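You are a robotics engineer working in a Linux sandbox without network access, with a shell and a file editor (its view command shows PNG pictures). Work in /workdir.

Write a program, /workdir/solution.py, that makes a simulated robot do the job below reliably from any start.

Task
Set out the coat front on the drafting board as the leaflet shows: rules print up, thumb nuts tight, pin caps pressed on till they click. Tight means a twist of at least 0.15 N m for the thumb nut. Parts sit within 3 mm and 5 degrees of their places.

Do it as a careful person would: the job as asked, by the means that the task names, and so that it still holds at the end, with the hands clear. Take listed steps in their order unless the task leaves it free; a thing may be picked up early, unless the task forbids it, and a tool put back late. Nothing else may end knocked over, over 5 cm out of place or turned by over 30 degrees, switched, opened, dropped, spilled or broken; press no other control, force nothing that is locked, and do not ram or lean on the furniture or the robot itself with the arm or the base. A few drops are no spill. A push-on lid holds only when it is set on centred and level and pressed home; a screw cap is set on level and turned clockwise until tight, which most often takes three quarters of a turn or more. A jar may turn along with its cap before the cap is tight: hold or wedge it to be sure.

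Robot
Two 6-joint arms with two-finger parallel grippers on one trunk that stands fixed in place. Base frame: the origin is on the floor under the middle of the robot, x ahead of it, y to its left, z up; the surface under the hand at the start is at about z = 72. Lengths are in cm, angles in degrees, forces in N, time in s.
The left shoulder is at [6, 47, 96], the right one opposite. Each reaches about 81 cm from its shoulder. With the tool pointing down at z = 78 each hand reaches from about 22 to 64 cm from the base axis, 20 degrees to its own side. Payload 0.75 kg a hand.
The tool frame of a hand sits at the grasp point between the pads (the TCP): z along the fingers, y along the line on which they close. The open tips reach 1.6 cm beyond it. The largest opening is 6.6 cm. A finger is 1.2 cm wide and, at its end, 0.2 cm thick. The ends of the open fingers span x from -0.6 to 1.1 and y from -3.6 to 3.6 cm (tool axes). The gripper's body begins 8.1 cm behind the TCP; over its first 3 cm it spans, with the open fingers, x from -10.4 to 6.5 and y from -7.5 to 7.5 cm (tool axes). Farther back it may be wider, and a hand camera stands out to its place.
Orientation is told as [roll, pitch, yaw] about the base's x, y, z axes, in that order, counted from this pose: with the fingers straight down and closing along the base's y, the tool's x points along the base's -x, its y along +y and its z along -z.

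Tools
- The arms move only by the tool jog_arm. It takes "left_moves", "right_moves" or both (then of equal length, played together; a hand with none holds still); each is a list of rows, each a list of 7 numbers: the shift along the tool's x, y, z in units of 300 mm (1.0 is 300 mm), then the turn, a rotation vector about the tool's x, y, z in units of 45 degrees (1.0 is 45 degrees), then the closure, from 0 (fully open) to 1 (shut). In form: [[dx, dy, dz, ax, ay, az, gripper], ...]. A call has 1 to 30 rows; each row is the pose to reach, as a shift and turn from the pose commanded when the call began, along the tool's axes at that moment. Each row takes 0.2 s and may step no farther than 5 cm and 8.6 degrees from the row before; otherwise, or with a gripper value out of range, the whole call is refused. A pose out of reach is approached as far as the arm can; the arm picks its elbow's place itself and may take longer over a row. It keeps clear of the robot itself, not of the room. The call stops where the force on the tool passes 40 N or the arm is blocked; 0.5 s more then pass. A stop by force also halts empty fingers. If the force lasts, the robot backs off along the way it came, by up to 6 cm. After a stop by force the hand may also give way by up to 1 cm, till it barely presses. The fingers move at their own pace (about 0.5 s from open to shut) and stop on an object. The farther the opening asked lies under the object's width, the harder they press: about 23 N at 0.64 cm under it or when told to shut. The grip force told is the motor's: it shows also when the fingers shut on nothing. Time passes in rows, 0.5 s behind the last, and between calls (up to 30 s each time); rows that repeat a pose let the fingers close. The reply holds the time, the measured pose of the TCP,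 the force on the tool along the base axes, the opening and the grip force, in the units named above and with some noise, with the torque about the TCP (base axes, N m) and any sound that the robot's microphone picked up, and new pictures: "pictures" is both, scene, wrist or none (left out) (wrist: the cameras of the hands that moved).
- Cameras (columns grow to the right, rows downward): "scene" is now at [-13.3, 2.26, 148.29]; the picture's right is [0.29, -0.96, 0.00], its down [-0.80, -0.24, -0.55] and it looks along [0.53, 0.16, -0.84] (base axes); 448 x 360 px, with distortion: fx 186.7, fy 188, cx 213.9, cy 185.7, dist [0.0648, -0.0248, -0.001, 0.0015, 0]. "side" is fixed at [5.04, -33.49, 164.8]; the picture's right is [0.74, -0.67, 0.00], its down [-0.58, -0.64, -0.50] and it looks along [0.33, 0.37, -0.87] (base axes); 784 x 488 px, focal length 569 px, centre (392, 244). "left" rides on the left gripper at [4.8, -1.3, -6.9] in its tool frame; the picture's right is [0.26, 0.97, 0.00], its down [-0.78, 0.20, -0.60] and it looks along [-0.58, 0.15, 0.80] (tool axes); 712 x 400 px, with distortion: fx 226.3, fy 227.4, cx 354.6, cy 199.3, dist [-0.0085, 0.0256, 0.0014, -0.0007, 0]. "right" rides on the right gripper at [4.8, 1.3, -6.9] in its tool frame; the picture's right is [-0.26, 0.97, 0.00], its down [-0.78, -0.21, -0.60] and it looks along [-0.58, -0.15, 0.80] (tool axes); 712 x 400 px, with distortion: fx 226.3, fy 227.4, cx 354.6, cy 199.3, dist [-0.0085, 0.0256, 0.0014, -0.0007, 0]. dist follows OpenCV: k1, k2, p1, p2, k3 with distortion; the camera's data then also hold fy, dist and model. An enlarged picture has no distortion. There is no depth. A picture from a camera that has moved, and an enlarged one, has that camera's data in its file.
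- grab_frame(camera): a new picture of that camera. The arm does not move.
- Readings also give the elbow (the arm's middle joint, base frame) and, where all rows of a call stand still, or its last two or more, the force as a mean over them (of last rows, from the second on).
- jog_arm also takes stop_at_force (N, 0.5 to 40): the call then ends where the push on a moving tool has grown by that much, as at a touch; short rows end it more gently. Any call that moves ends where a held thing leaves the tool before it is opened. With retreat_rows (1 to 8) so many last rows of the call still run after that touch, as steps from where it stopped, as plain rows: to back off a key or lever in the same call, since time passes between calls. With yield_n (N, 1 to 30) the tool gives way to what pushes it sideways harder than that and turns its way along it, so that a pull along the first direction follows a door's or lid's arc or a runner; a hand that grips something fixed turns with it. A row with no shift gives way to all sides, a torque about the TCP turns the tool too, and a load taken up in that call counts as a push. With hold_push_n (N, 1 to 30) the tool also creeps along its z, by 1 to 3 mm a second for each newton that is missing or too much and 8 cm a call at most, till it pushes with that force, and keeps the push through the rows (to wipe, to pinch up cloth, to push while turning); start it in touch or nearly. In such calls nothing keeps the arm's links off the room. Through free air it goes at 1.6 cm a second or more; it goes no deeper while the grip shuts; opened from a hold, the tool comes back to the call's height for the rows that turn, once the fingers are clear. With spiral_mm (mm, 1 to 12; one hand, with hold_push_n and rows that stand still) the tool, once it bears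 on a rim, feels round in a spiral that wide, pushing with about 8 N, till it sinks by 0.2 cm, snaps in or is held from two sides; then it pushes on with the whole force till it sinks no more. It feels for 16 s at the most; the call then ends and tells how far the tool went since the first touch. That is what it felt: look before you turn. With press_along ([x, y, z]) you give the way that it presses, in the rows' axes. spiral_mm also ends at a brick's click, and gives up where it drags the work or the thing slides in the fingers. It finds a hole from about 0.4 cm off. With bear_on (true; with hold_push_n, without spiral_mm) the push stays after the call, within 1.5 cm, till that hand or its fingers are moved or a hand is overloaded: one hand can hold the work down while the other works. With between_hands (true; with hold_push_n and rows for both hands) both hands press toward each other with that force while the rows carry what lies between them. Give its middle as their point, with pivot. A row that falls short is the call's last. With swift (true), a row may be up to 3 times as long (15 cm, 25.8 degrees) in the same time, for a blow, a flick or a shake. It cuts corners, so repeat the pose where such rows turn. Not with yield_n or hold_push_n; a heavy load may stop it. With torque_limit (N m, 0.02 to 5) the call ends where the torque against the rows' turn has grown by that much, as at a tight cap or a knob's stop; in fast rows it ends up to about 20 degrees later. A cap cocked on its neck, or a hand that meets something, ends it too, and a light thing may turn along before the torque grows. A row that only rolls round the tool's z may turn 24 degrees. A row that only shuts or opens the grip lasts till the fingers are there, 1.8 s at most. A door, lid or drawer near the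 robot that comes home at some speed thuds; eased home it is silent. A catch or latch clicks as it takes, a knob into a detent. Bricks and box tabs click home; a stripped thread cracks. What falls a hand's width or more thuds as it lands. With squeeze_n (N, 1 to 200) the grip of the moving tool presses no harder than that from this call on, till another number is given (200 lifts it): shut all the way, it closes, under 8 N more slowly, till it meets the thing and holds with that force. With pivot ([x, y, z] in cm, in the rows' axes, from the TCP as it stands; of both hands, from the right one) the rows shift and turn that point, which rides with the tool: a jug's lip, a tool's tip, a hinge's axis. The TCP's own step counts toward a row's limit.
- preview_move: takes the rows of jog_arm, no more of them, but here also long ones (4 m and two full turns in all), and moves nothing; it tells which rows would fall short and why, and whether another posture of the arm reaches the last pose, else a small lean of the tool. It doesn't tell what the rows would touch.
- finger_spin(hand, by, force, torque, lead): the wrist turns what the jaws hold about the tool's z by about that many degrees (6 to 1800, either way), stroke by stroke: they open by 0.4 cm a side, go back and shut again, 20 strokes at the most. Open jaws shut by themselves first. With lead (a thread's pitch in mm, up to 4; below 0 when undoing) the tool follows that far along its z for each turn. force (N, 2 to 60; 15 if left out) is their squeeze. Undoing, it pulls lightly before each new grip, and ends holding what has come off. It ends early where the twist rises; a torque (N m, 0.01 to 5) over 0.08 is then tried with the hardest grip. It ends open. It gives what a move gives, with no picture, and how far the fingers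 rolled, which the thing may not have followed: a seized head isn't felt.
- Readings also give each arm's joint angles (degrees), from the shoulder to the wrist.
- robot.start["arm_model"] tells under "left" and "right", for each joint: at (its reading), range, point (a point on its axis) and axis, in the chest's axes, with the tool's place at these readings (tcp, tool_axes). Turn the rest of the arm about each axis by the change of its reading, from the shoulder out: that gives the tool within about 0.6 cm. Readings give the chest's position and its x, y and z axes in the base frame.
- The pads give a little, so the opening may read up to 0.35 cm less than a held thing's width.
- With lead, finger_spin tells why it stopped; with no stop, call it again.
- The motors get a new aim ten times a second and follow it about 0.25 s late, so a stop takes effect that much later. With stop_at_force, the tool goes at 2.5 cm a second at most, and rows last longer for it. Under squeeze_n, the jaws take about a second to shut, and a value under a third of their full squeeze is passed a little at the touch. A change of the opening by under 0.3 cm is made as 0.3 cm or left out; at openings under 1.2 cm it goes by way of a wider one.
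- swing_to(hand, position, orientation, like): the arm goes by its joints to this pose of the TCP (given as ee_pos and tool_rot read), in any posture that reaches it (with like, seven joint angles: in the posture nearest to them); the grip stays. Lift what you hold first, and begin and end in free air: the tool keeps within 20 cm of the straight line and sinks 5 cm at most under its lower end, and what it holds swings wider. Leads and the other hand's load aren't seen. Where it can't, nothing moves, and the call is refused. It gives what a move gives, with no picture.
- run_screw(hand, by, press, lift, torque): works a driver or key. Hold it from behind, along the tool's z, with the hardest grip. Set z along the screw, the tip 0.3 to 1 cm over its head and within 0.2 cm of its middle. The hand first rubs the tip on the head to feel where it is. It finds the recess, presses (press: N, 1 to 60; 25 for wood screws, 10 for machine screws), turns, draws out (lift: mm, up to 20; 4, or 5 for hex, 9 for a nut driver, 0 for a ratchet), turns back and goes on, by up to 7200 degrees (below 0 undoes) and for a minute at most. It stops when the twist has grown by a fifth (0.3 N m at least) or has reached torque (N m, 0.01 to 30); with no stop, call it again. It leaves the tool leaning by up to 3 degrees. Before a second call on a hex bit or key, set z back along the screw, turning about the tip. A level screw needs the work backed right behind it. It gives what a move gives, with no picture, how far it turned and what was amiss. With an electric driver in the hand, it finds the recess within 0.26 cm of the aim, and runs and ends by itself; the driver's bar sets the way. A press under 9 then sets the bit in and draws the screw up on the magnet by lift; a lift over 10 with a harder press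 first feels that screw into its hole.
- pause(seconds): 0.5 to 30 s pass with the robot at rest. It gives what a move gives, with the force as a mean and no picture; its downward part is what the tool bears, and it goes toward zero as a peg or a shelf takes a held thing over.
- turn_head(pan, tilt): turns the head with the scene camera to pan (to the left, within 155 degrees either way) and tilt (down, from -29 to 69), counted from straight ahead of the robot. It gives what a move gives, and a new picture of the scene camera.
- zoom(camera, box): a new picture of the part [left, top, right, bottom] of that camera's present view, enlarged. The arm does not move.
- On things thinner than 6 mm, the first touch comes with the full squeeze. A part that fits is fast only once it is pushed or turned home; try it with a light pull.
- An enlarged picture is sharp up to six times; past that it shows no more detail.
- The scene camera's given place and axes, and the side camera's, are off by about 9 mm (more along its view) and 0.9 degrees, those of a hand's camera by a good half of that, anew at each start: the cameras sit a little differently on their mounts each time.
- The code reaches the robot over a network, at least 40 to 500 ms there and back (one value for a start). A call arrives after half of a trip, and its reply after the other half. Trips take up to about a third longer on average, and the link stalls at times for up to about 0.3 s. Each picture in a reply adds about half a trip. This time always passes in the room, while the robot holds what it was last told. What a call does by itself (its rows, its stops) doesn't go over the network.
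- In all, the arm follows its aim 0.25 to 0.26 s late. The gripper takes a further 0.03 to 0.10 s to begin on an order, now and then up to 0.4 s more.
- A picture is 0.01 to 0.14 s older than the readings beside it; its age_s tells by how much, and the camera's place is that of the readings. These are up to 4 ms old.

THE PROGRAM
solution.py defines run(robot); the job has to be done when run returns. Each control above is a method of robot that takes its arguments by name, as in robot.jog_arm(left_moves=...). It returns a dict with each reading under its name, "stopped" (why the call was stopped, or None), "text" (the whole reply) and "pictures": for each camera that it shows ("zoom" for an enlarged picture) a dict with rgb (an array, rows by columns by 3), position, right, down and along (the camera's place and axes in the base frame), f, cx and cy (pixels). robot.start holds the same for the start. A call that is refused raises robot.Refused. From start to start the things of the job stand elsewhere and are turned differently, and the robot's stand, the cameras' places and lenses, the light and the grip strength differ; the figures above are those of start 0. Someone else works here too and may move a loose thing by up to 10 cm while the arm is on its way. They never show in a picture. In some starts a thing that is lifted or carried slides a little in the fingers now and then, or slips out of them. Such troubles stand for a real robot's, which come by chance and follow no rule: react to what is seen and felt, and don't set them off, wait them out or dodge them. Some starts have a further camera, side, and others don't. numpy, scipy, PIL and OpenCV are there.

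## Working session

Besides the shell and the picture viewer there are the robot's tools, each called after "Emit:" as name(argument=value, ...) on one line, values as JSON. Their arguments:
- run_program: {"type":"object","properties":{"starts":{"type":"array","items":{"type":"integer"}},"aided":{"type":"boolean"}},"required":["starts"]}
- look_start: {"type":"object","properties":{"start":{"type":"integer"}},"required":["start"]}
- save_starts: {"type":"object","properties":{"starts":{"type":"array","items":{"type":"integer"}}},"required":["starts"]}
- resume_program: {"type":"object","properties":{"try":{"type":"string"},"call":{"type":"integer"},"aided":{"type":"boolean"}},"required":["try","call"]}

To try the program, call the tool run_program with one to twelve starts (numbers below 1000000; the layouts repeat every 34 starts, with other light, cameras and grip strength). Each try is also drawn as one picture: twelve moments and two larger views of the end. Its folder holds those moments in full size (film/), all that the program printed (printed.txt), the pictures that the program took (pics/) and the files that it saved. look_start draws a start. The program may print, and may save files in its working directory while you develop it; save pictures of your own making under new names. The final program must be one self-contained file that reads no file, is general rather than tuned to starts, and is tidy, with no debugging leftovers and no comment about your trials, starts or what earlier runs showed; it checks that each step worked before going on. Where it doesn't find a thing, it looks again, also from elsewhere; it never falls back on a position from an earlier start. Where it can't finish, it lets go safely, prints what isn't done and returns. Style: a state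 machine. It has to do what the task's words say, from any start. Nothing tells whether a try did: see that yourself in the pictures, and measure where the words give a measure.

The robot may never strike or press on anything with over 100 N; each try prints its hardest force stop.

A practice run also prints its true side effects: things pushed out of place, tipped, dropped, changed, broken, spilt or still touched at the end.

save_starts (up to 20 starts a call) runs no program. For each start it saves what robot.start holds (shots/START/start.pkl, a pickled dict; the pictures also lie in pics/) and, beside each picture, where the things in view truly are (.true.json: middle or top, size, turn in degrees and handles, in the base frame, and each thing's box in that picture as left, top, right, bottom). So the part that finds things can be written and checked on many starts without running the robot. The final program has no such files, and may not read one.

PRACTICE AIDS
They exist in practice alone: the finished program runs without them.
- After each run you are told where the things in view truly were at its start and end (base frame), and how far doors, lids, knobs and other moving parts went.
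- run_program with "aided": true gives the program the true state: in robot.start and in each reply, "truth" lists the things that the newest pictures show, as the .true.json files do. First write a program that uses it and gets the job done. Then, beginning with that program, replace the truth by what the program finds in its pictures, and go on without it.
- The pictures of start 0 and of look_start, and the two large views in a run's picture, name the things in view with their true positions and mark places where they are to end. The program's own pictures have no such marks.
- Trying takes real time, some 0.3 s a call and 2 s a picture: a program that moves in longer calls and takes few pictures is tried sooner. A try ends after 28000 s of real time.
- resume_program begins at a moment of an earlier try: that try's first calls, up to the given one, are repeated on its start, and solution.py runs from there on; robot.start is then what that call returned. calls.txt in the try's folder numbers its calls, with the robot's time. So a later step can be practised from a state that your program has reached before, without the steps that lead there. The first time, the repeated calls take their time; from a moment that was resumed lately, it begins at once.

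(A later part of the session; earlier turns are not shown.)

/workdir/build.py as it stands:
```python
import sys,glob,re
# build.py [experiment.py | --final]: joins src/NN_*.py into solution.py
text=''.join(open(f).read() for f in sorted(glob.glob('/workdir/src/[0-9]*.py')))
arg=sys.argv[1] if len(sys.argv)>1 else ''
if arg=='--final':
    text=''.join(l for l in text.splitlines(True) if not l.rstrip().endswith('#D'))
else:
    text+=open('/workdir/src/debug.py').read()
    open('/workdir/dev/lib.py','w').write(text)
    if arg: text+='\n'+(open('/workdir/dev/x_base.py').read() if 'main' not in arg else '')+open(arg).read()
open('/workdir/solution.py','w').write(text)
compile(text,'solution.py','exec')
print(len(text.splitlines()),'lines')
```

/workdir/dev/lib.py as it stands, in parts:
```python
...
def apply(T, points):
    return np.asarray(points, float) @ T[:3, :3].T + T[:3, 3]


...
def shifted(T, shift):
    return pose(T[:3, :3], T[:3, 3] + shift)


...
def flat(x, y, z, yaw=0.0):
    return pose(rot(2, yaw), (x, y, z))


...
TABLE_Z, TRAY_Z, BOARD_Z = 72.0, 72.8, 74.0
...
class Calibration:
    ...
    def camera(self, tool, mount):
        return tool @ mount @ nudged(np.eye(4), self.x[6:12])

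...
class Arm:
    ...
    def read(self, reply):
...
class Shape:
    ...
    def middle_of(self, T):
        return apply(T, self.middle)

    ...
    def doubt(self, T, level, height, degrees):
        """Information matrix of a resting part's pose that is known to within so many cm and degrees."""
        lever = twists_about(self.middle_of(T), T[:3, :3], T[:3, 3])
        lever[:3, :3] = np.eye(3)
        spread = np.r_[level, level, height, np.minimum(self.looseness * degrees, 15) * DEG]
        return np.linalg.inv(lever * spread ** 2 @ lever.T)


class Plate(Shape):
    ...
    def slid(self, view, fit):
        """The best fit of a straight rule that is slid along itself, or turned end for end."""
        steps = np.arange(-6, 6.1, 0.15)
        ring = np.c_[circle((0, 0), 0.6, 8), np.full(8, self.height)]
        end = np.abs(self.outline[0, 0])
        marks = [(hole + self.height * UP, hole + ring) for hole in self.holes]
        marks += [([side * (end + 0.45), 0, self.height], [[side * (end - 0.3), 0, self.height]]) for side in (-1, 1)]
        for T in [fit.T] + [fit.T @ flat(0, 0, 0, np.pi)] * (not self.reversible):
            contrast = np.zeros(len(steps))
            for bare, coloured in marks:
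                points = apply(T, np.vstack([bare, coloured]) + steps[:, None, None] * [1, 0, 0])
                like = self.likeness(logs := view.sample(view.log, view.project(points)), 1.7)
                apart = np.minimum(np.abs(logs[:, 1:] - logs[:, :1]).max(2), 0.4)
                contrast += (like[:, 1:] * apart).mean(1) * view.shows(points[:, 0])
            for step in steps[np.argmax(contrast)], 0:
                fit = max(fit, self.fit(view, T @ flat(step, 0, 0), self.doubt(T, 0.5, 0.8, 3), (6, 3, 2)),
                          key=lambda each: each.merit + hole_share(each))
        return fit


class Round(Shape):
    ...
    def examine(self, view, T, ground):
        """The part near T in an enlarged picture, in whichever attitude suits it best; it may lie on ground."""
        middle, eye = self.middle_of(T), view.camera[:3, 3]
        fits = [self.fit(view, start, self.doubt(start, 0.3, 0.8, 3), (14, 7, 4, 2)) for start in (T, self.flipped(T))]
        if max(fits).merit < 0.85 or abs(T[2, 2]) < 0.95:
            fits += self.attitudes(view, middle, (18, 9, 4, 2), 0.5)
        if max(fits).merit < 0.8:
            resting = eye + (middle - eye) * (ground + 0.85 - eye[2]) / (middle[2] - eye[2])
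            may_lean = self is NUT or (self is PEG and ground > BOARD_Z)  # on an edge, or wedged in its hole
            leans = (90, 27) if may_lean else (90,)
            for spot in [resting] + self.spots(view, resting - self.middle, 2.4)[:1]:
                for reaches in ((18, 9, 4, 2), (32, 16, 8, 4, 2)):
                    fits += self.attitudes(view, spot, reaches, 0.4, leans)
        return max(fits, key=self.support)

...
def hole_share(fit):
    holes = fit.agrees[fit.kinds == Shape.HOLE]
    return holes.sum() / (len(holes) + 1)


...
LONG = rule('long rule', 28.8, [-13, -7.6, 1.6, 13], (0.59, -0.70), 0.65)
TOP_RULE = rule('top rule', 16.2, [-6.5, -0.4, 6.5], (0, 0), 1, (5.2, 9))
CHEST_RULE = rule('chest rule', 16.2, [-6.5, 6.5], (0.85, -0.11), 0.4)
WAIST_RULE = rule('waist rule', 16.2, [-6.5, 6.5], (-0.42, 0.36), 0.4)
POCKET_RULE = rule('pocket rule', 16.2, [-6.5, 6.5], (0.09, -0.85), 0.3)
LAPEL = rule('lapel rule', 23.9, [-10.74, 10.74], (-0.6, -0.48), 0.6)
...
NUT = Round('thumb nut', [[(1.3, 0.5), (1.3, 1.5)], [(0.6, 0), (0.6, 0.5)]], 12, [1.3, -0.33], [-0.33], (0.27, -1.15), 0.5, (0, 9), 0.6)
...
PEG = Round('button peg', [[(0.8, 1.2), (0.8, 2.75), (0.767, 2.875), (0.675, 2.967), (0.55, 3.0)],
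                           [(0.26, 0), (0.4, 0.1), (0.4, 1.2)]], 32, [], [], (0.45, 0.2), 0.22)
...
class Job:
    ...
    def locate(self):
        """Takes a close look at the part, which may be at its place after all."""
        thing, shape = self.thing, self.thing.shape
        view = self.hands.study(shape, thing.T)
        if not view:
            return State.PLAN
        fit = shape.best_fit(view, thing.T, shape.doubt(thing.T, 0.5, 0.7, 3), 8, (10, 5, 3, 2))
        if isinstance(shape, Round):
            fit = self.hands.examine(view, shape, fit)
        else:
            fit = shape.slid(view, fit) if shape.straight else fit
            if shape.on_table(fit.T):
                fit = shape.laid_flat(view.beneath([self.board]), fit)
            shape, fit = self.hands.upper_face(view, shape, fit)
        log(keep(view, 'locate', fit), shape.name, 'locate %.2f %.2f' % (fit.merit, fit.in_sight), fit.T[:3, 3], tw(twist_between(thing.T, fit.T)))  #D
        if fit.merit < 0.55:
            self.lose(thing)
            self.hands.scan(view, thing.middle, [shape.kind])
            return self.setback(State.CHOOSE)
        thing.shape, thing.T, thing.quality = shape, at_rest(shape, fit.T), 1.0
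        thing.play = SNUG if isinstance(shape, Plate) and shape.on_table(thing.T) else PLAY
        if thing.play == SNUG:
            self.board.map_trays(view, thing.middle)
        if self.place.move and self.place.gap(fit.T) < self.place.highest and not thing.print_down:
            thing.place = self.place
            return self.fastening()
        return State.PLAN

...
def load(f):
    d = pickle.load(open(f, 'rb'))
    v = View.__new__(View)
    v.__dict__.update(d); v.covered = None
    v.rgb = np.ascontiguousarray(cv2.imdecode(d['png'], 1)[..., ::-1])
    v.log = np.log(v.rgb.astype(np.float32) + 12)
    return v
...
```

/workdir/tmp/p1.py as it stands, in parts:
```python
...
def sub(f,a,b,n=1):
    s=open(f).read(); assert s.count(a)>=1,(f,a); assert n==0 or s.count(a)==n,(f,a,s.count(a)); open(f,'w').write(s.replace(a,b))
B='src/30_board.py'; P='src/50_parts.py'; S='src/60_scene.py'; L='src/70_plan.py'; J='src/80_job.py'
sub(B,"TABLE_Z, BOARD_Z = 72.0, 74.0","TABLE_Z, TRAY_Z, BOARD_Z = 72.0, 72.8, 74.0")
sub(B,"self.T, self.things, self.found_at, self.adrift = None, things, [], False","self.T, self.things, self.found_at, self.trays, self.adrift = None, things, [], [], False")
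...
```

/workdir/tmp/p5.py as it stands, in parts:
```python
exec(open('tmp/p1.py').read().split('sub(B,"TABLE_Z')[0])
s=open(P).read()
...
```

View /workdir/tmp/m1.png

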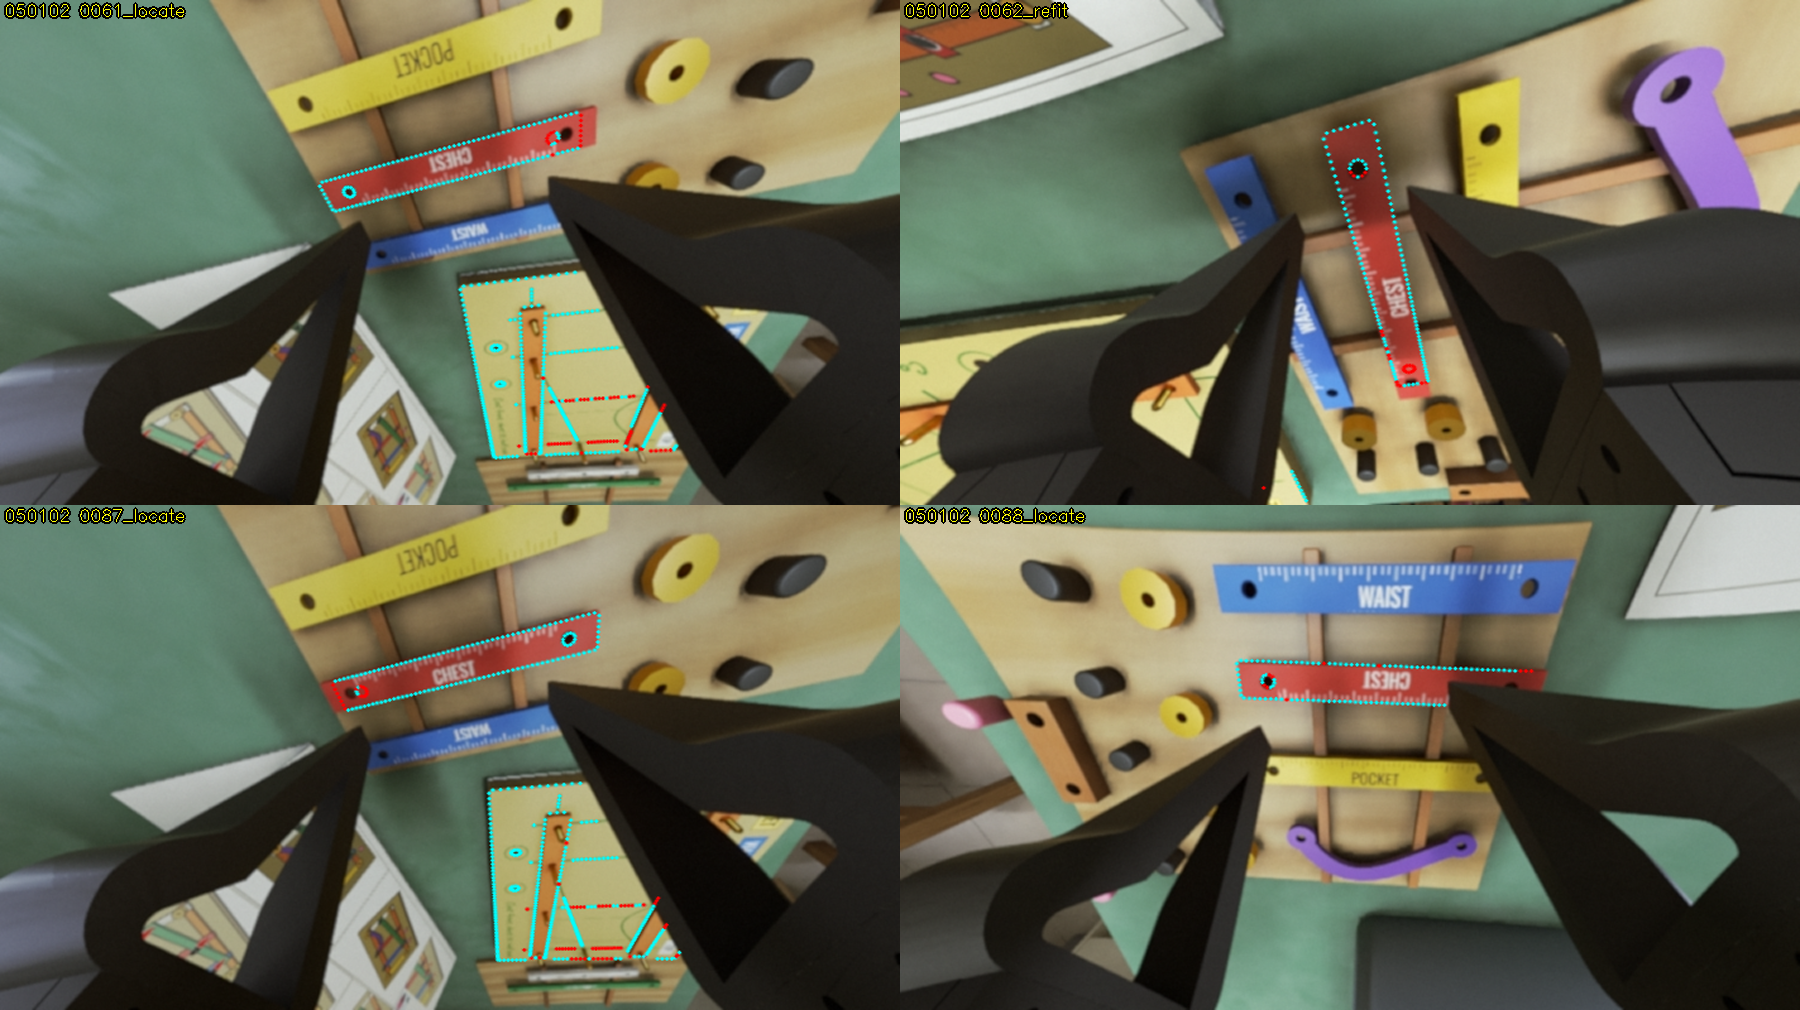

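```bash
cd /workdir && cp -r src src_050b && cat > tmp/p51.py <<'EOF'
exec(open('tmp/p1.py').read().split('sub(B,"TABLE_Z')[0])
sub(P,'''                fit = max(fit, self.fit(view, T @ flat(step, 0, 0), self.doubt(T, 0.5, 0.8, 3), (6, 3, 2)),
                          key=lambda each: each.merit + hole_share(each))
        return fit
''','''                fit = self.improved(view, fit, T @ flat(step, 0, 0))
        return fit

    def scaled(self, view, fit):
        """The best fit that keeps one end where it shows, but is nearer or farther, and so longer or shorter."""
        for ray in view.camera[:3, 3] - apply(fit.T, self.holes[[0, -1]]):
            for T in [shifted(fit.T, share * ray) for share in (0.03, 0.06, -0.04)]:
                fit = self.improved(view, fit, T) if hole_share(fit) < 0.85 else fit
        return fit

    def improved(self, view, fit, T):
        """The better of a fit and another one begun at T."""
        return max(fit, self.fit(view, T, self.doubt(T, 0.5, 0.8, 3), (6, 3, 2)), key=lambda each: each.merit + hole_share(each))
''')
sub(P,"""            may_lean = self is NUT or (self is PEG and ground > BOARD_Z)  # on an edge, or wedged in its hole
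            leans = (90, 27) if may_lean else (90,)
""","""            leans = [90] + [22, 45] * (self is NUT) + [27] * (self is PEG and ground > BOARD_Z)  # on an edge, or in a hole
""")
sub(J,"fit = shape.slid(view, fit) if shape.straight else fit","fit = shape.scaled(view, shape.slid(view, fit)) if shape.straight else fit")
EOF
python3 tmp/p51.py && python3 build.py && cat > tmp/t51.py <<'EOF'
import sys,glob,os
os.environ['OFFLINE']='1'
sys.path[:0]=['dev','tmp']
import lib
from lib import *
lib.log=lambda *a:None
S={s.name:s for s in (LONG,TOP_RULE,CHEST_RULE,WAIST_RULE,POCKET_RULE,LAPEL)}
from multiprocessing import Pool
def one(f):
    v=load(f)
    if not v.inputs or v.inputs[0][0] not in S: return
    name,T,prior,reaches,anchor,Tf,merit=v.inputs[0]
    s=S[name]; fit=s.fit(v,T,prior,reaches,anchor)
    if not fit.seen: return
    g=s.scaled(v,fit)
    return f,name,fit.merit,hole_share(fit),g.merit,hole_share(g),s.middle_of(fit.T),s.middle_of(g.T)
fs=sorted(glob.glob('runs/04[5-9]*/v/*_locate.pkl')+glob.glob('runs/050*/v/*_locate.pkl'))
with Pool(os.cpu_count()) as p: R=[r for r in p.map(one,fs) if r]
print(len(R), os.cpu_count())
for r in R:
    if np.linalg.norm(r[6]-r[7])>0.12: print(r[0][5:],r[1],'%.2f %.2f -> %.2f %.2f'%r[2:6],r[6],r[7])
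EOF
time python3 tmp/t51.py
```

```text
2575 lines
163 2
047_start60/v/0071_locate.pkl pocket rule 0.40 0.56 -> 0.89 0.68 [ 49.87 -11.64  73.71] [ 49.83 -11.82  73.67]
047_start62/v/0081_locate.pkl waist rule 0.78 0.60 -> 0.90 0.96 [53.09 -5.56 73.2 ] [52.98 -5.52 73.85]
048_start6/v/0076_locate.pkl lapel rule 0.61 0.32 -> 0.88 0.72 [36.95 34.91 71.51] [37.1  34.95 72.1 ]
049_start6/v/0058_locate.pkl lapel rule 0.51 0.20 -> 0.59 0.32 [39.77 35.26 73.09] [39.41 35.25 73.03]
049_start6/v/0061_locate.pkl lapel rule 0.89 0.84 -> 0.93 0.84 [39.33 35.2  72.21] [39.52 35.22 71.95]
050_start102/v/0061_locate.pkl chest rule 0.90 0.68 -> 0.80 0.96 [ 53.99 -15.89  72.83] [ 53.48 -16.19  73.72]
050_start102/v/0074_locate.pkl long rule 0.89 0.61 -> 0.98 0.84 [38.82 12.77 75.  ] [38.89 12.63 74.57]
050_start102/v/0087_locate.pkl chest rule 0.84 0.60 -> 0.74 0.96 [ 53.38 -15.74  72.89] [ 53.78 -16.11  73.8 ]
050_start65/v/0037_locate.pkl long rule 0.14 0.29 -> 0.18 0.43 [43.31 58.65 72.25] [43.98 58.6  72.7 ]
050_start65/v/0079_locate.pkl pocket rule 0.98 0.80 -> 0.98 0.92 [ 50.59 -12.4   73.68] [ 50.73 -12.45  73.81]
050_start85/v/0072_locate.pkl pocket rule 0.21 0.44 -> 0.24 0.52 [ 51.27 -12.06  72.25] [ 50.9  -11.93  73.  ]
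050_start85/v/0077_locate.pkl pocket rule 0.24 0.56 -> 0.92 0.84 [35.16 15.38 75.05] [34.87 15.49 74.97]
real	0m4.870s
user	0m8.080s
sys	0m0.390s
```

Emit:
run_program(starts=[103,104,105,107,109,111,124,140])

```text
start 103: the program ran to its end; ended at 3305 s after 1867 calls; force stops 0; side effects: none; picture: runs/051_start103/film.png
truly, at the start (base frame, cm): drafting board middle [52.5, 11.8, 74.2], turned -88.0 degrees; long drafting rule middle [47.9, 50.0, 73.8], turned 0.0 degrees; long drafting rule middle [47.9, 44.8, 73.8], turned 0.0 degrees; top line rule middle [48.0, 34.4, 73.8], turned 0.0 degrees; chest line rule middle [56.0, -16.0, 73.8], turned 0.0 degrees; waist line rule middle [56.0, -11.0, 73.8], turned 0.0 degrees; pocket line rule middle [56.0, -21.0, 73.8], turned 0.0 degrees; lapel rule middle [48.0, 39.6, 73.8], turned 0.0 degrees; armhole template middle [56.6, -28.1, 73.8], turned 0.0 degrees; button peg middle [34.4, -13.4, 74.3], turned 176.0 degrees; button peg middle [36.0, -27.0, 74.3], turned 102.0 degrees; thumb nut middle [44.5, -11.5, 73.5], turned 90.0 degrees; thumb nut middle [44.5, -17.5, 73.5], turned 90.0 degrees; thumb nut middle [44.5, -23.5, 73.5], turned 90.0 degrees; thumb nut middle [44.5, -29.5, 73.5], turned 90.0 degrees; pin cap middle [39.8, -10.9, 73.6], turned 90.0 degrees
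truly, at the end (base frame, cm): drafting board middle [52.3, 11.7, 74.2], turned -88.0 degrees; long drafting rule middle [45.9, 11.0, 74.2], turned -88.0 degrees; long drafting rule middle [58.9, 11.5, 74.2], turned -88.0 degrees; top line rule middle [52.8, -1.7, 74.7], turned 1.0 degrees; chest line rule middle [52.5, 9.6, 74.7], turned -179.0 degrees; waist line rule middle [52.2, 18.8, 74.7], turned 1.0 degrees; pocket line rule middle [52.1, 24.3, 74.7], turned -178.0 degrees; lapel rule middle [49.0, 8.5, 75.2], turned -72.0 degrees; armhole template middle [57.5, 4.1, 75.2], turned -88.0 degrees; button peg middle [42.4, 13.9, 74.3], turned -69.0 degrees; button peg middle [42.4, 20.2, 74.3], turned -95.0 degrees; thumb nut middle [59.2, -1.6, 76.2], turned -15.0 degrees; thumb nut middle [46.2, -1.9, 75.7], turned 88.0 degrees; thumb nut middle [58.5, 24.4, 75.7], turned 116.0 degrees; thumb nut middle [45.5, 24.1, 75.7], turned 124.0 degrees; pin cap middle [58.9, 9.8, 76.4], turned 92.0 degrees
The coat front is set out.

start 104: the program ran to its end; ended at 2796 s after 1654 calls; force stops 0; side effects: none; picture: runs/051_start104/film.png
truly, at the start (base frame, cm): drafting board middle [43.7, 12.3, 74.2], turned -6.0 degrees; long drafting rule middle [43.2, 51.2, 73.8], turned -4.0 degrees; long drafting rule middle [42.8, 46.0, 73.8], turned -4.0 degrees; top line rule middle [42.0, 35.6, 73.8], turned -4.0 degrees; chest line rule middle [50.7, -15.0, 73.8], turned -2.0 degrees; waist line rule middle [50.9, -10.1, 73.8], turned -2.0 degrees; pocket line rule middle [50.5, -20.0, 73.8], turned -2.0 degrees; lapel rule middle [42.4, 40.8, 73.8], turned -4.0 degrees; armhole template middle [50.8, -27.1, 73.8], turned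 -2.0 degrees; button peg middle [33.6, -21.7, 73.6], turned -79.0 degrees; button peg middle [29.3, -25.7, 74.3], turned -88.0 degrees; thumb nut middle [39.4, -10.1, 73.5], turned 88.0 degrees; thumb nut middle [39.2, -16.1, 73.5], turned 88.0 degrees; thumb nut middle [38.9, -22.1, 73.5], turned 88.0 degrees; thumb nut middle [38.7, -28.1, 73.5], turned 88.0 degrees; pin cap middle [34.7, -9.4, 73.6], turned 88.0 degrees
truly, at the end (base frame, cm): drafting board middle [43.7, 12.4, 74.2], turned -6.0 degrees; long drafting rule middle [45.0, 18.8, 74.2], turned -7.0 degrees; long drafting rule middle [43.5, 5.9, 74.2], turned -7.0 degrees; top line rule middle [57.1, 10.9, 74.7], turned 84.0 degrees; chest line rule middle [45.9, 12.3, 74.7], turned 84.0 degrees; waist line rule middle [36.7, 13.1, 74.7], turned 84.0 degrees; pocket line rule middle [31.3, 13.9, 74.7], turned 84.0 degrees; lapel rule middle [46.4, 8.6, 75.2], turned 10.0 degrees; armhole template middle [52.0, 16.5, 75.2], turned -6.0 degrees; button peg middle [33.9, 3.6, 74.3], turned -18.0 degrees; button peg middle [40.1, 2.9, 74.3], turned -167.0 degrees; thumb nut middle [56.4, 4.5, 75.7], turned 92.0 degrees; thumb nut middle [57.8, 17.4, 76.2], turned -172.0 degrees; thumb nut middle [30.6, 7.4, 75.7], turned 166.0 degrees; thumb nut middle [32.0, 20.3, 75.7], turned -128.0 degrees; pin cap middle [57.1, 10.5, 76.4], turned 129.0 degrees
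The coat front is set out.

start 105: the program ran to its end; ended at 2424 s after 1380 calls; force stops 0; side effects: none; picture: runs/051_start105/film.png
truly, at the start (base frame, cm): drafting board middle [45.5, 16.7, 74.2], turned -96.0 degrees; long drafting rule middle [44.8, 56.5, 73.8], turned -3.0 degrees; long drafting rule middle [44.6, 51.3, 73.8], turned -3.0 degrees; top line rule middle [44.1, 40.9, 73.8], turned -3.0 degrees; chest line rule middle [51.0, -11.0, 73.8], turned 0.0 degrees; waist line rule middle [51.0, -6.0, 73.8], turned 0.0 degrees; pocket line rule middle [51.0, -16.0, 73.8], turned 0.0 degrees; lapel rule middle [44.3, 46.1, 73.8], turned -3.0 degrees; armhole template middle [51.6, -23.1, 73.8], turned 0.0 degrees; button peg middle [27.5, -7.4, 73.5], turned 131.0 degrees; button peg middle [29.8, -33.7, 73.5], turned -63.0 degrees; thumb nut middle [39.5, -6.5, 73.5], turned 90.0 degrees; thumb nut middle [39.5, -12.5, 73.5], turned 90.0 degrees; thumb nut middle [39.5, -18.5, 73.5], turned 90.0 degrees; thumb nut middle [39.5, -24.5, 73.5], turned 90.0 degrees; pin cap middle [34.8, -5.9, 73.6], turned 90.0 degrees
truly, at the end (base frame, cm): drafting board middle [45.4, 16.7, 74.2], turned -96.0 degrees; long drafting rule middle [51.7, 15.6, 74.2], turned -96.0 degrees; long drafting rule middle [38.8, 16.9, 74.2], turned -96.0 degrees; top line rule middle [43.9, 3.3, 74.7], turned -6.0 degrees; chest line rule middle [45.1, 14.6, 74.7], turned -6.0 degrees; waist line rule middle [46.2, 23.8, 74.7], turned -6.0 degrees; pocket line rule middle [46.6, 29.2, 74.9], turned -6.0 degrees; lapel rule middle [41.7, 13.9, 75.2], turned -79.0 degrees; armhole template middle [49.6, 8.4, 75.2], turned -96.0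 degrees; button peg middle [35.9, 20.1, 74.3], turned -86.0 degrees; button peg middle [36.5, 26.5, 74.3], turned -17.0 degrees; thumb nut middle [50.5, 2.6, 76.2], turned 119.0 degrees; thumb nut middle [37.5, 3.9, 75.7], turned 110.0 degrees; thumb nut middle [53.1, 28.5, 75.8], turned 149.0 degrees; thumb nut middle [40.2, 29.8, 76.0], turned -160.0 degrees; pin cap middle [43.6, 3.3, 76.4], turned 96.0 degrees
The coat front is set out.

start 107: the program ran to its end; ended at 3570 s after 1738 calls; force stops 0; side effects: none; picture: runs/051_start107/film.png
truly, at the start (base frame, cm): drafting board middle [44.1, 8.0, 74.2], turned -175.0 degrees; long drafting rule middle [42.5, 50.1, 73.8], turned 11.0 degrees; long drafting rule middle [43.5, 45.0, 73.8], turned 11.0 degrees; top line rule middle [45.5, 34.8, 73.8], turned 11.0 degrees; chest line rule middle [51.0, -16.0, 73.8], turned 0.0 degrees; waist line rule middle [51.0, -11.0, 73.8], turned 0.0 degrees; pocket line rule middle [51.0, -21.0, 73.8], turned 0.0 degrees; lapel rule middle [44.5, 39.9, 73.8], turned 11.0 degrees; armhole template middle [51.6, -28.1, 73.8], turned 0.0 degrees; button peg middle [27.1, -16.6, 73.5], turned 139.0 degrees; button peg middle [28.5, -33.0, 73.5], turned 123.0 degrees; thumb nut middle [39.5, -11.5, 73.5], turned 90.0 degrees; thumb nut middle [39.5, -17.5, 73.5], turned 90.0 degrees; thumb nut middle [39.5, -23.5, 73.5], turned 90.0 degrees; thumb nut middle [39.5, -29.5, 73.5], turned 90.0 degrees; pin cap middle [34.8, -10.9, 73.6], turned 90.0 degrees
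truly, at the end (base frame, cm): drafting board middle [44.1, 8.1, 74.2], turned -174.0 degrees; long drafting rule middle [43.0, 14.5, 74.2], turned -174.0 degrees; long drafting rule middle [44.3, 1.6, 74.2], turned -175.0 degrees; top line rule middle [30.7, 6.8, 74.7], turned -85.0 degrees; chest line rule middle [42.0, 8.0, 74.7], turned 96.0 degrees; waist line rule middle [51.2, 8.8, 74.7], turned -84.0 degrees; pocket line rule middle [56.5, 9.3, 74.7], turned 96.0 degrees; lapel rule middle [40.6, 11.2, 75.2], turned 22.0 degrees; armhole template middle [36.8, 2.3, 75.2], turned -175.0 degrees; button peg middle [51.8, 18.7, 74.3], turned -148.0 degrees; button peg middle [45.6, 18.1, 74.3], turned -118.0 degrees; thumb nut middle [57.1, 2.9, 75.7], turned 128.0 degrees; thumb nut middle [55.9, 15.8, 75.7], turned -138.0 degrees; thumb nut middle [31.3, 0.3, 76.2], turned -174.0 degrees; thumb nut middle [30.0, 13.3, 75.7], turned -95.0 degrees; pin cap middle [51.8, 2.3, 75.9], turned 152.0 degrees
The coat front is set out.

start 109: the program ran to its end; ended at 2412 s after 1311 calls; force stops 0; side effects: none; picture: runs/051_start109/film.png
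truly, at the start (base frame, cm): drafting board middle [40.6, 21.6, 74.2], turned -90.0 degrees; long drafting rule middle [42.6, 59.8, 73.8], turned 2.0 degrees; long drafting rule middle [42.7, 54.7, 73.8], turned 2.0 degrees; top line rule middle [43.0, 44.3, 73.8], turned 2.0 degrees; chest line rule middle [51.0, -6.0, 73.8], turned 0.0 degrees; waist line rule middle [51.0, -1.0, 73.8], turned 0.0 degrees; pocket line rule middle [51.0, -11.0, 73.8], turned 0.0 degrees; lapel rule middle [42.9, 49.5, 73.8], turned 2.0 degrees; armhole template middle [51.6, -18.1, 73.8], turned 0.0 degrees; button peg middle [28.4, -23.4, 73.5], turned -121.0 degrees; button peg middle [27.3, -19.6, 73.5], turned 5.0 degrees; thumb nut middle [39.5, -1.5, 73.5], turned 90.0 degrees; thumb nut middle [38.7, -6.3, 73.5], turned -152.0 degrees; thumb nut middle [39.5, -13.5, 73.5], turned 90.0 degrees; thumb nut middle [40.1, -21.2, 73.5], turned -126.0 degrees; pin cap middle [34.8, -0.9, 73.6], turned 90.0 degrees
truly, at the end (base frame, cm): drafting board middle [40.6, 21.6, 74.2], turned -90.0 degrees; long drafting rule middle [34.2, 21.0, 74.2], turned -90.0 degrees; long drafting rule middle [47.1, 21.1, 74.2], turned -90.0 degrees; top line rule middle [40.6, 8.1, 74.7], turned 0.0 degrees; chest line rule middle [40.5, 19.5, 74.7], turned 180.0 degrees; waist line rule middle [40.7, 28.7, 74.7], turned 179.0 degrees; pocket line rule middle [40.8, 34.2, 74.9], turned -1.0 degrees; lapel rule middle [37.2, 18.5, 75.2], turned -74.0 degrees; armhole template middle [45.6, 13.7, 75.2], turned -91.0 degrees; button peg middle [30.9, 30.5, 74.3], turned -75.0 degrees; button peg middle [30.8, 24.2, 74.3], turned -143.0 degrees; thumb nut middle [47.0, 8.0, 76.2], turned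 -172.0 degrees; thumb nut middle [34.0, 8.1, 75.7], turned -88.0 degrees; thumb nut middle [47.2, 34.0, 75.8], turned -11.0 degrees; thumb nut middle [34.2, 34.1, 76.0], turned 175.0 degrees; pin cap middle [40.1, 8.1, 76.4], turned 30.0 degrees
The coat front is set out.

start 111: the program ran to its end; ended at 3380 s after 1893 calls; force stops 1, the hardest at 40 N; side effects: none; picture: runs/051_start111/film.png
truly, at the start (base frame, cm): drafting board middle [48.4, 16.6, 74.2], turned 4.0 degrees; long drafting rule middle [49.4, 55.2, 73.8], turned -9.0 degrees; long drafting rule middle [48.7, 50.0, 73.8], turned -9.0 degrees; top line rule middle [47.1, 39.8, 73.8], turned -9.0 degrees; chest line rule middle [56.0, -11.0, 73.8], turned 0.0 degrees; waist line rule middle [56.0, -6.0, 73.8], turned 0.0 degrees; pocket line rule middle [56.0, -16.0, 73.8], turned 0.0 degrees; lapel rule middle [47.9, 44.9, 73.8], turned -9.0 degrees; armhole template middle [56.6, -23.1, 73.8], turned 0.0 degrees; button peg middle [33.7, -6.3, 74.3], turned -88.0 degrees; button peg middle [50.3, -28.5, 73.5], turned 143.0 degrees; thumb nut middle [44.5, -6.5, 73.5], turned 90.0 degrees; thumb nut middle [44.5, -12.5, 73.5], turned 90.0 degrees; thumb nut middle [44.5, -18.5, 73.5], turned 90.0 degrees; thumb nut middle [44.5, -24.5, 73.5], turned 90.0 degrees; pin cap middle [39.8, -5.9, 73.6], turned 90.0 degrees
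truly, at the end (base frame, cm): drafting board middle [48.2, 16.5, 74.2], turned 5.0 degrees; long drafting rule middle [48.3, 23.0, 74.2], turned 5.0 degrees; long drafting rule middle [49.2, 10.1, 74.2], turned 5.0 degrees; top line rule middle [61.7, 17.7, 74.7], turned 94.0 degrees; chest line rule middle [50.4, 16.6, 74.7], turned 94.0 degrees; waist line rule middle [41.2, 15.9, 74.7], turned 94.0 degrees; pocket line rule middle [35.7, 15.4, 74.7], turned 95.0 degrees; lapel rule middle [51.8, 13.4, 75.2], turned 21.0 degrees; armhole template middle [55.7, 22.1, 75.2], turned 4.0 degrees; button peg middle [46.5, 6.6, 74.3], turned -97.0 degrees; button peg middle [40.2, 6.1, 74.3], turned -139.0 degrees; thumb nut middle [62.2, 11.1, 75.7], turned 96.0 degrees; thumb nut middle [61.2, 24.1, 76.2], turned -137.0 degrees; thumb nut middle [36.3, 9.0, 75.7], turned 63.0 degrees; thumb nut middle [35.2, 22.0, 75.7], turned -128.0 degrees; pin cap middle [61.7, 17.2, 76.4], turned 131.0 degrees
The coat front is set out.

start 124: the program ran to its end; ended at 2553 s after 1446 calls; force stops 0; side effects: none; picture: runs/051_start124/film.png
truly, at the start (base frame, cm): drafting board middle [48.0, 22.9, 74.2], turned -93.0 degrees; long drafting rule middle [49.4, 61.5, 73.8], turned -2.0 degrees; long drafting rule middle [49.3, 56.3, 73.8], turned -2.0 degrees; top line rule middle [48.9, 45.9, 73.8], turned -2.0 degrees; chest line rule middle [56.0, -6.0, 73.8], turned 0.0 degrees; waist line rule middle [56.0, -1.0, 73.8], turned 0.0 degrees; pocket line rule middle [56.0, -11.0, 73.8], turned 0.0 degrees; lapel rule middle [49.1, 51.1, 73.8], turned -2.0 degrees; armhole template middle [56.6, -18.1, 73.8], turned 0.0 degrees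; button peg middle [32.5, -10.2, 73.5], turned 130.0 degrees; button peg middle [35.6, -21.9, 74.3], turned -58.0 degrees; thumb nut middle [44.5, -1.5, 73.5], turned 90.0 degrees; thumb nut middle [44.5, -7.5, 73.5], turned 90.0 degrees; thumb nut middle [44.6, -14.5, 73.5], turned 160.0 degrees; thumb nut middle [44.5, -19.5, 73.5], turned 90.0 degrees; pin cap middle [39.8, -0.9, 73.6], turned 90.0 degrees
truly, at the end (base frame, cm): drafting board middle [47.9, 23.0, 74.2], turned -93.0 degrees; long drafting rule middle [41.5, 22.7, 74.2], turned -92.0 degrees; long drafting rule middle [54.3, 22.2, 74.2], turned -93.0 degrees; top line rule middle [47.3, 9.4, 74.7], turned -3.0 degrees; chest line rule middle [47.9, 20.8, 74.7], turned -2.0 degrees; waist line rule middle [48.3, 30.0, 74.7], turned 177.0 degrees; pocket line rule middle [48.4, 35.4, 74.7], turned 177.0 degrees; lapel rule middle [44.4, 20.0, 75.2], turned -76.0 degrees; armhole template middle [52.6, 14.9, 75.2], turned -93.0 degrees; button peg middle [38.5, 32.1, 74.3], turned 29.0 degrees; button peg middle [38.3, 25.9, 74.3], turned 77.0 degrees; thumb nut middle [53.8, 9.2, 76.2], turned 116.0 degrees; thumb nut middle [40.8, 9.8, 75.7], turned 70.0 degrees; thumb nut middle [55.0, 35.2, 75.7], turned 150.0 degrees; thumb nut middle [42.0, 35.7, 75.7], turned 179.0 degrees; pin cap middle [46.9, 9.5, 76.4], turned 81.0 degrees
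The coat front is set out.

start 140: the program ran to its end; ended at 2977 s after 1903 calls; force stops 0; side effects: none; picture: runs/051_start140/film.png
truly, at the start (base frame, cm): drafting board middle [55.8, 11.6, 74.2], turned 84.0 degrees; long drafting rule middle [55.3, 51.9, 73.8], turned -3.0 degrees; long drafting rule middle [55.0, 46.7, 73.8], turned -3.0 degrees; top line rule middle [54.5, 36.3, 73.8], turned -3.0 degrees; chest line rule middle [61.0, -16.0, 73.8], turned 0.0 degrees; waist line rule middle [61.0, -11.0, 73.8], turned 0.0 degrees; pocket line rule middle [61.0, -21.0, 73.8], turned 0.0 degrees; lapel rule middle [54.7, 41.5, 73.8], turned -3.0 degrees; armhole template middle [61.6, -28.1, 73.8], turned 0.0 degrees; button peg middle [36.4, -30.8, 72.9], turned -86.0 degrees; button peg middle [40.1, -12.6, 74.3], turned -83.0 degrees; thumb nut middle [49.5, -11.5, 73.5], turned 90.0 degrees; thumb nut middle [49.5, -17.5, 73.5], turned 90.0 degrees; thumb nut middle [49.5, -23.5, 73.5], turned 90.0 degrees; thumb nut middle [49.5, -29.5, 73.5], turned 90.0 degrees; pin cap middle [44.8, -10.9, 73.6], turned 90.0 degrees
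truly, at the end (base frame, cm): drafting board middle [52.3, 13.2, 74.2], turned 84.0 degrees; long drafting rule middle [45.9, 14.2, 74.2], turned 84.0 degrees; long drafting rule middle [58.8, 12.9, 74.2], turned 84.0 degrees; top line rule middle [53.7, 26.7, 74.7], turned 174.0 degrees; chest line rule middle [52.4, 15.3, 74.7], turned 174.0 degrees; waist line rule middle [51.5, 6.2, 74.7], turned 174.0 degrees; pocket line rule middle [51.1, 0.8, 74.7], turned -6.0 degrees; lapel rule middle [55.9, 16.1, 75.2], turned -79.0 degrees; armhole template middle [48.1, 21.5, 75.2], turned 84.0 degrees; button peg middle [61.7, 9.8, 74.3], turned 12.0 degrees; button peg middle [61.1, 3.5, 74.3], turned -51.0 degrees; thumb nut middle [57.5, 0.1, 75.7], turned 154.0 degrees; thumb nut middle [44.5, 1.4, 75.7], turned 137.0 degrees; thumb nut middle [60.1, 26.0, 75.7], turned 140.0 degrees; thumb nut middle [47.1, 27.3, 76.2], turned -155.0 degrees; pin cap middle [58.0, 5.5, 76.4], turned 126.0 degrees
The coat front is set out.
```

```bash
cd /workdir && for r in runs/051_*; do echo "== $r touch $(grep -c "TOUCH" $r/out.txt) setbacks $(grep -c "SETBACK" $r/out.txt)"; grep -E "MISHAP|CRASH|BOARD MOVED|REFUSED" $r/out.txt | cut -c1-150; grep -E "SETBACK" $r/out.txt | awk '{$1="";$2="";$3=""; print}' | sort | uniq -c | sort -rn | head -8; done; for s in 105 109; do echo == $s; grep -E "pocket rule|TOUCH" runs/051_start$s/out.txt | cut -c1-150 | tail -12;  grep -E "sunk to" runs/051_start$s/out.txt | tail -16; done
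```

```text
== runs/051_start103 touch 0 setbacks 14
      3    SET_DOWN pin cap -> PLAN
      2    SET_DOWN thumb nut -> PLAN
      1    SET_DOWN waist rule -> PLAN
      1    SET_DOWN top rule -> PLAN
      1    SET_DOWN pocket rule -> PLAN
      1    SET_DOWN chest rule -> PLAN
      1    SET_DOWN button peg -> PLAN
      1    SET_DOWN armhole template -> PLAN
== runs/051_start104 touch 0 setbacks 9
      2    SET_DOWN thumb nut -> PLAN
      2    SET_DOWN pin cap -> PLAN
      1    SET_DOWN pin cap -> LOCATE
      1    SET_DOWN armhole template -> PLAN
      1    PICK thumb nut -> LOCATE
      1    LOCATE thumb nut -> CHOOSE
      1    INSERT pin cap -> CARRY
== runs/051_start105 touch 0 setbacks 10
      3    SET_DOWN pin cap -> PLAN
      2    SET_DOWN thumb nut -> PLAN
      1    SET_DOWN waist rule -> PLAN
      1    SET_DOWN pocket rule -> PLAN
      1    SET_DOWN chest rule -> PLAN
      1    SET_DOWN button peg -> LOCATE
      1    SET_DOWN armhole template -> PLAN
== runs/051_start107 touch 2 setbacks 11
      2    SET_DOWN thumb nut -> PLAN
      2    SET_DOWN pin cap -> PLAN
      2    SET_DOWN button peg -> PLAN
      2    PICK pin cap -> LOCATE
      1    SET_DOWN waist rule -> PLAN
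      1    SET_DOWN pocket rule -> PLAN
      1    PICK chest rule -> LOCATE
== runs/051_start109 touch 0 setbacks 11
      2    SET_DOWN thumb nut -> PLAN
      2    SET_DOWN pin cap -> PLAN
      2    SET_DOWN button peg -> PLAN
      1    SET_DOWN pocket rule -> PLAN
      1    SET_DOWN chest rule -> PLAN
      1    SET_DOWN armhole template -> PLAN
      1    PICK waist rule -> LOCATE
      1    LOCATE long rule -> CHOOSE
== runs/051_start111 touch 0 setbacks 8
!! MISHAP <run_path>.Mishap: stopped in row 3 (right hand): the force on the tool passed its limit at 40 N (the readings are from after the stop); the
      2    SET_DOWN thumb nut -> PLAN
      2    SET_DOWN pin cap -> PLAN
      1    SET_DOWN chest rule -> PLAN
      1    SET_DOWN armhole template -> PLAN
      1    LOCATE long rule -> CHOOSE
      1    INSERT waist rule -> RECOVER
== runs/051_start124 touch 0 setbacks 14
      2    SET_DOWN thumb nut -> PLAN
      2    SET_DOWN pin cap -> PLAN
      2    SET_DOWN armhole template -> INSPECT
      1    SET_DOWN waist rule -> PLAN
      1    SET_DOWN pocket rule -> PLAN
      1    SET_DOWN chest rule -> PLAN
      1    SET_DOWN button peg -> PLAN
      1    SET_DOWN armhole template -> PLAN
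== runs/051_start140 touch 0 setbacks 11
!! BOARD MOVED 313 312 [ 0.92 -0.66 -0.19  0.01  0.04  0.44]
      3    SET_DOWN pin cap -> PLAN
      2    SET_DOWN thumb nut -> PLAN
      1    SET_DOWN waist rule -> PLAN
      1    SET_DOWN lapel rule -> INSPECT
      1    SET_DOWN chest rule -> PLAN
      1    SET_DOWN button peg -> PLAN
      1    SET_DOWN armhole template -> PLAN
      1    INSERT lapel rule -> CARRY
== 105
96 pocket rule refit 0.98 0.80 [-0.13  0.05 -0.44 -0.04 -0.04  0.01]
97 pocket rule refit 0.90 0.80 [ 0.46  0.15  0.1   0.39  0.06 -0.09]
  INSERT pocket rule 0 True shift 0 off 0.08 height 0.16 of 0.85 [0.16 0.16]
== checkpoint call 345 t 633.5 CHOOSE 5 pocket rule
99 pocket rule refit 0.96 1.00 [-0.83  1.01  1.06  0.02  0.24 -0.06]
CHECK pocket rule 0.96 [-0.82  1.08  1.33 -0.83  0.95  0.78]
== checkpoint call 346 t 638.2 CHOOSE 6 pocket rule
  bears out pocket rule 77 0.68 [-0.56  0.59  2.41  0.01  0.08 -0.13]
  bears out pocket rule 73 0.67 [-0.68  0.7   2.32  0.    0.03 -0.05]
  bears out pocket rule 60 0.63 [-0.39  0.59  1.41  0.02  0.2  -0.49]
  bears out pocket rule 61 0.61 [-0.46  0.52  1.49  0.02  0.2  -0.67]
  bears out pocket rule 82 0.62 [-0.74  0.74  1.29  0.02  0.22 -0.59]
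  sunk to 2.16 mm, idle 0, merit 0.90 0.0
  sunk to 1.11 mm, idle 0, merit 0.86 0.0
  sunk to 5.18 mm, idle 0, merit 0.77 0.0
  sunk to 2.76 mm, idle 0, merit 0.81 0.0
  sunk to 2.46 mm, idle 60, merit 0.94 1.0
  sunk to 2.99 mm, idle 79, merit 0.74 2.0
  sunk to 0.67 mm, idle 0, merit 0.95 0.0
  sunk to 0.08 mm, idle 0, merit 0.96 1.0
  sunk to -0.04 mm, idle 84, merit 0.88 2.0
  sunk to 0.48 mm, idle 0, merit 0.97 0.0
  sunk to 0.30 mm, idle 104, merit 0.96 1.0
  sunk to 0.36 mm, idle 122, merit 0.93 2.0
  sunk to 0.90 mm, idle 297, merit 0.93 1.0
  sunk to 0.12 mm, idle 0, merit 0.87 2.0
  sunk to 2.65 mm, idle 0, merit 0.72 1.0
  sunk to 2.85 mm, idle 23, merit 0.78 2.0
== 109
  INSERT pocket rule 0 True shift 0 off 0.15 height 0.16 of 0.85 [0.09 0.16]
== checkpoint call 412 t 736.0 CHOOSE 5 pocket rule
88 pocket rule refit 0.98 0.90 [ 0.75  0.24  0.9  -0.   -0.25 -0.06]
CHECK pocket rule 0.98 [0.75 0.31 0.62 0.75 0.17 1.17]
== checkpoint call 413 t 740.1 CHOOSE 6 pocket rule
  bears out pocket rule 73 0.59 [ 0.94  0.23  1.52  0.   -0.03 -0.11]
  bears out pocket rule 73 0.58 [ 0.88  0.27  1.47  0.   -0.04 -0.14]
  bears out pocket rule 61 0.51 [ 0.47  0.48  1.52  0.    0.11 -0.6 ]
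  bears out pocket rule 59 0.49 [ 0.5   0.48  1.42  0.    0.12 -0.68]
  bears out pocket rule 74 1.00 [ 0.    0.71 -0.65  0.    0.06  0.02]
== checkpoint call 1198 t 2249.0 CHOOSE 17 pocket rule
  bears out pocket rule 60 0.50 [0.54 0.27 1.84 0.   0.02 0.21]
  sunk to 2.06 mm, idle 0, merit 0.80 0.0
  sunk to 1.05 mm, idle 0, merit 0.76 0.0
  sunk to 4.79 mm, idle 0, merit 0.73 0.0
  sunk to 2.25 mm, idle 0, merit 0.71 1.0
  sunk to 2.33 mm, idle 48, merit 0.90 2.0
  sunk to 0.17 mm, idle 0, merit 0.88 0.0
  sunk to -0.51 mm, idle 0, merit 0.92 1.0
  sunk to -0.09 mm, idle 19, merit 0.95 2.0
  sunk to 0.43 mm, idle 0, merit 0.96 0.0
  sunk to -0.03 mm, idle 0, merit 0.97 0.0
  sunk to -0.11 mm, idle 8, merit 0.95 1.0
  sunk to -0.21 mm, idle 21, merit 0.95 2.0
  sunk to 0.33 mm, idle 0, merit 0.95 1.0
  sunk to 0.01 mm, idle 0, merit 0.80 2.0
  sunk to 2.14 mm, idle 10, merit 0.88 1.0
  sunk to 2.06 mm, idle 19, merit 0.78 2.0
```

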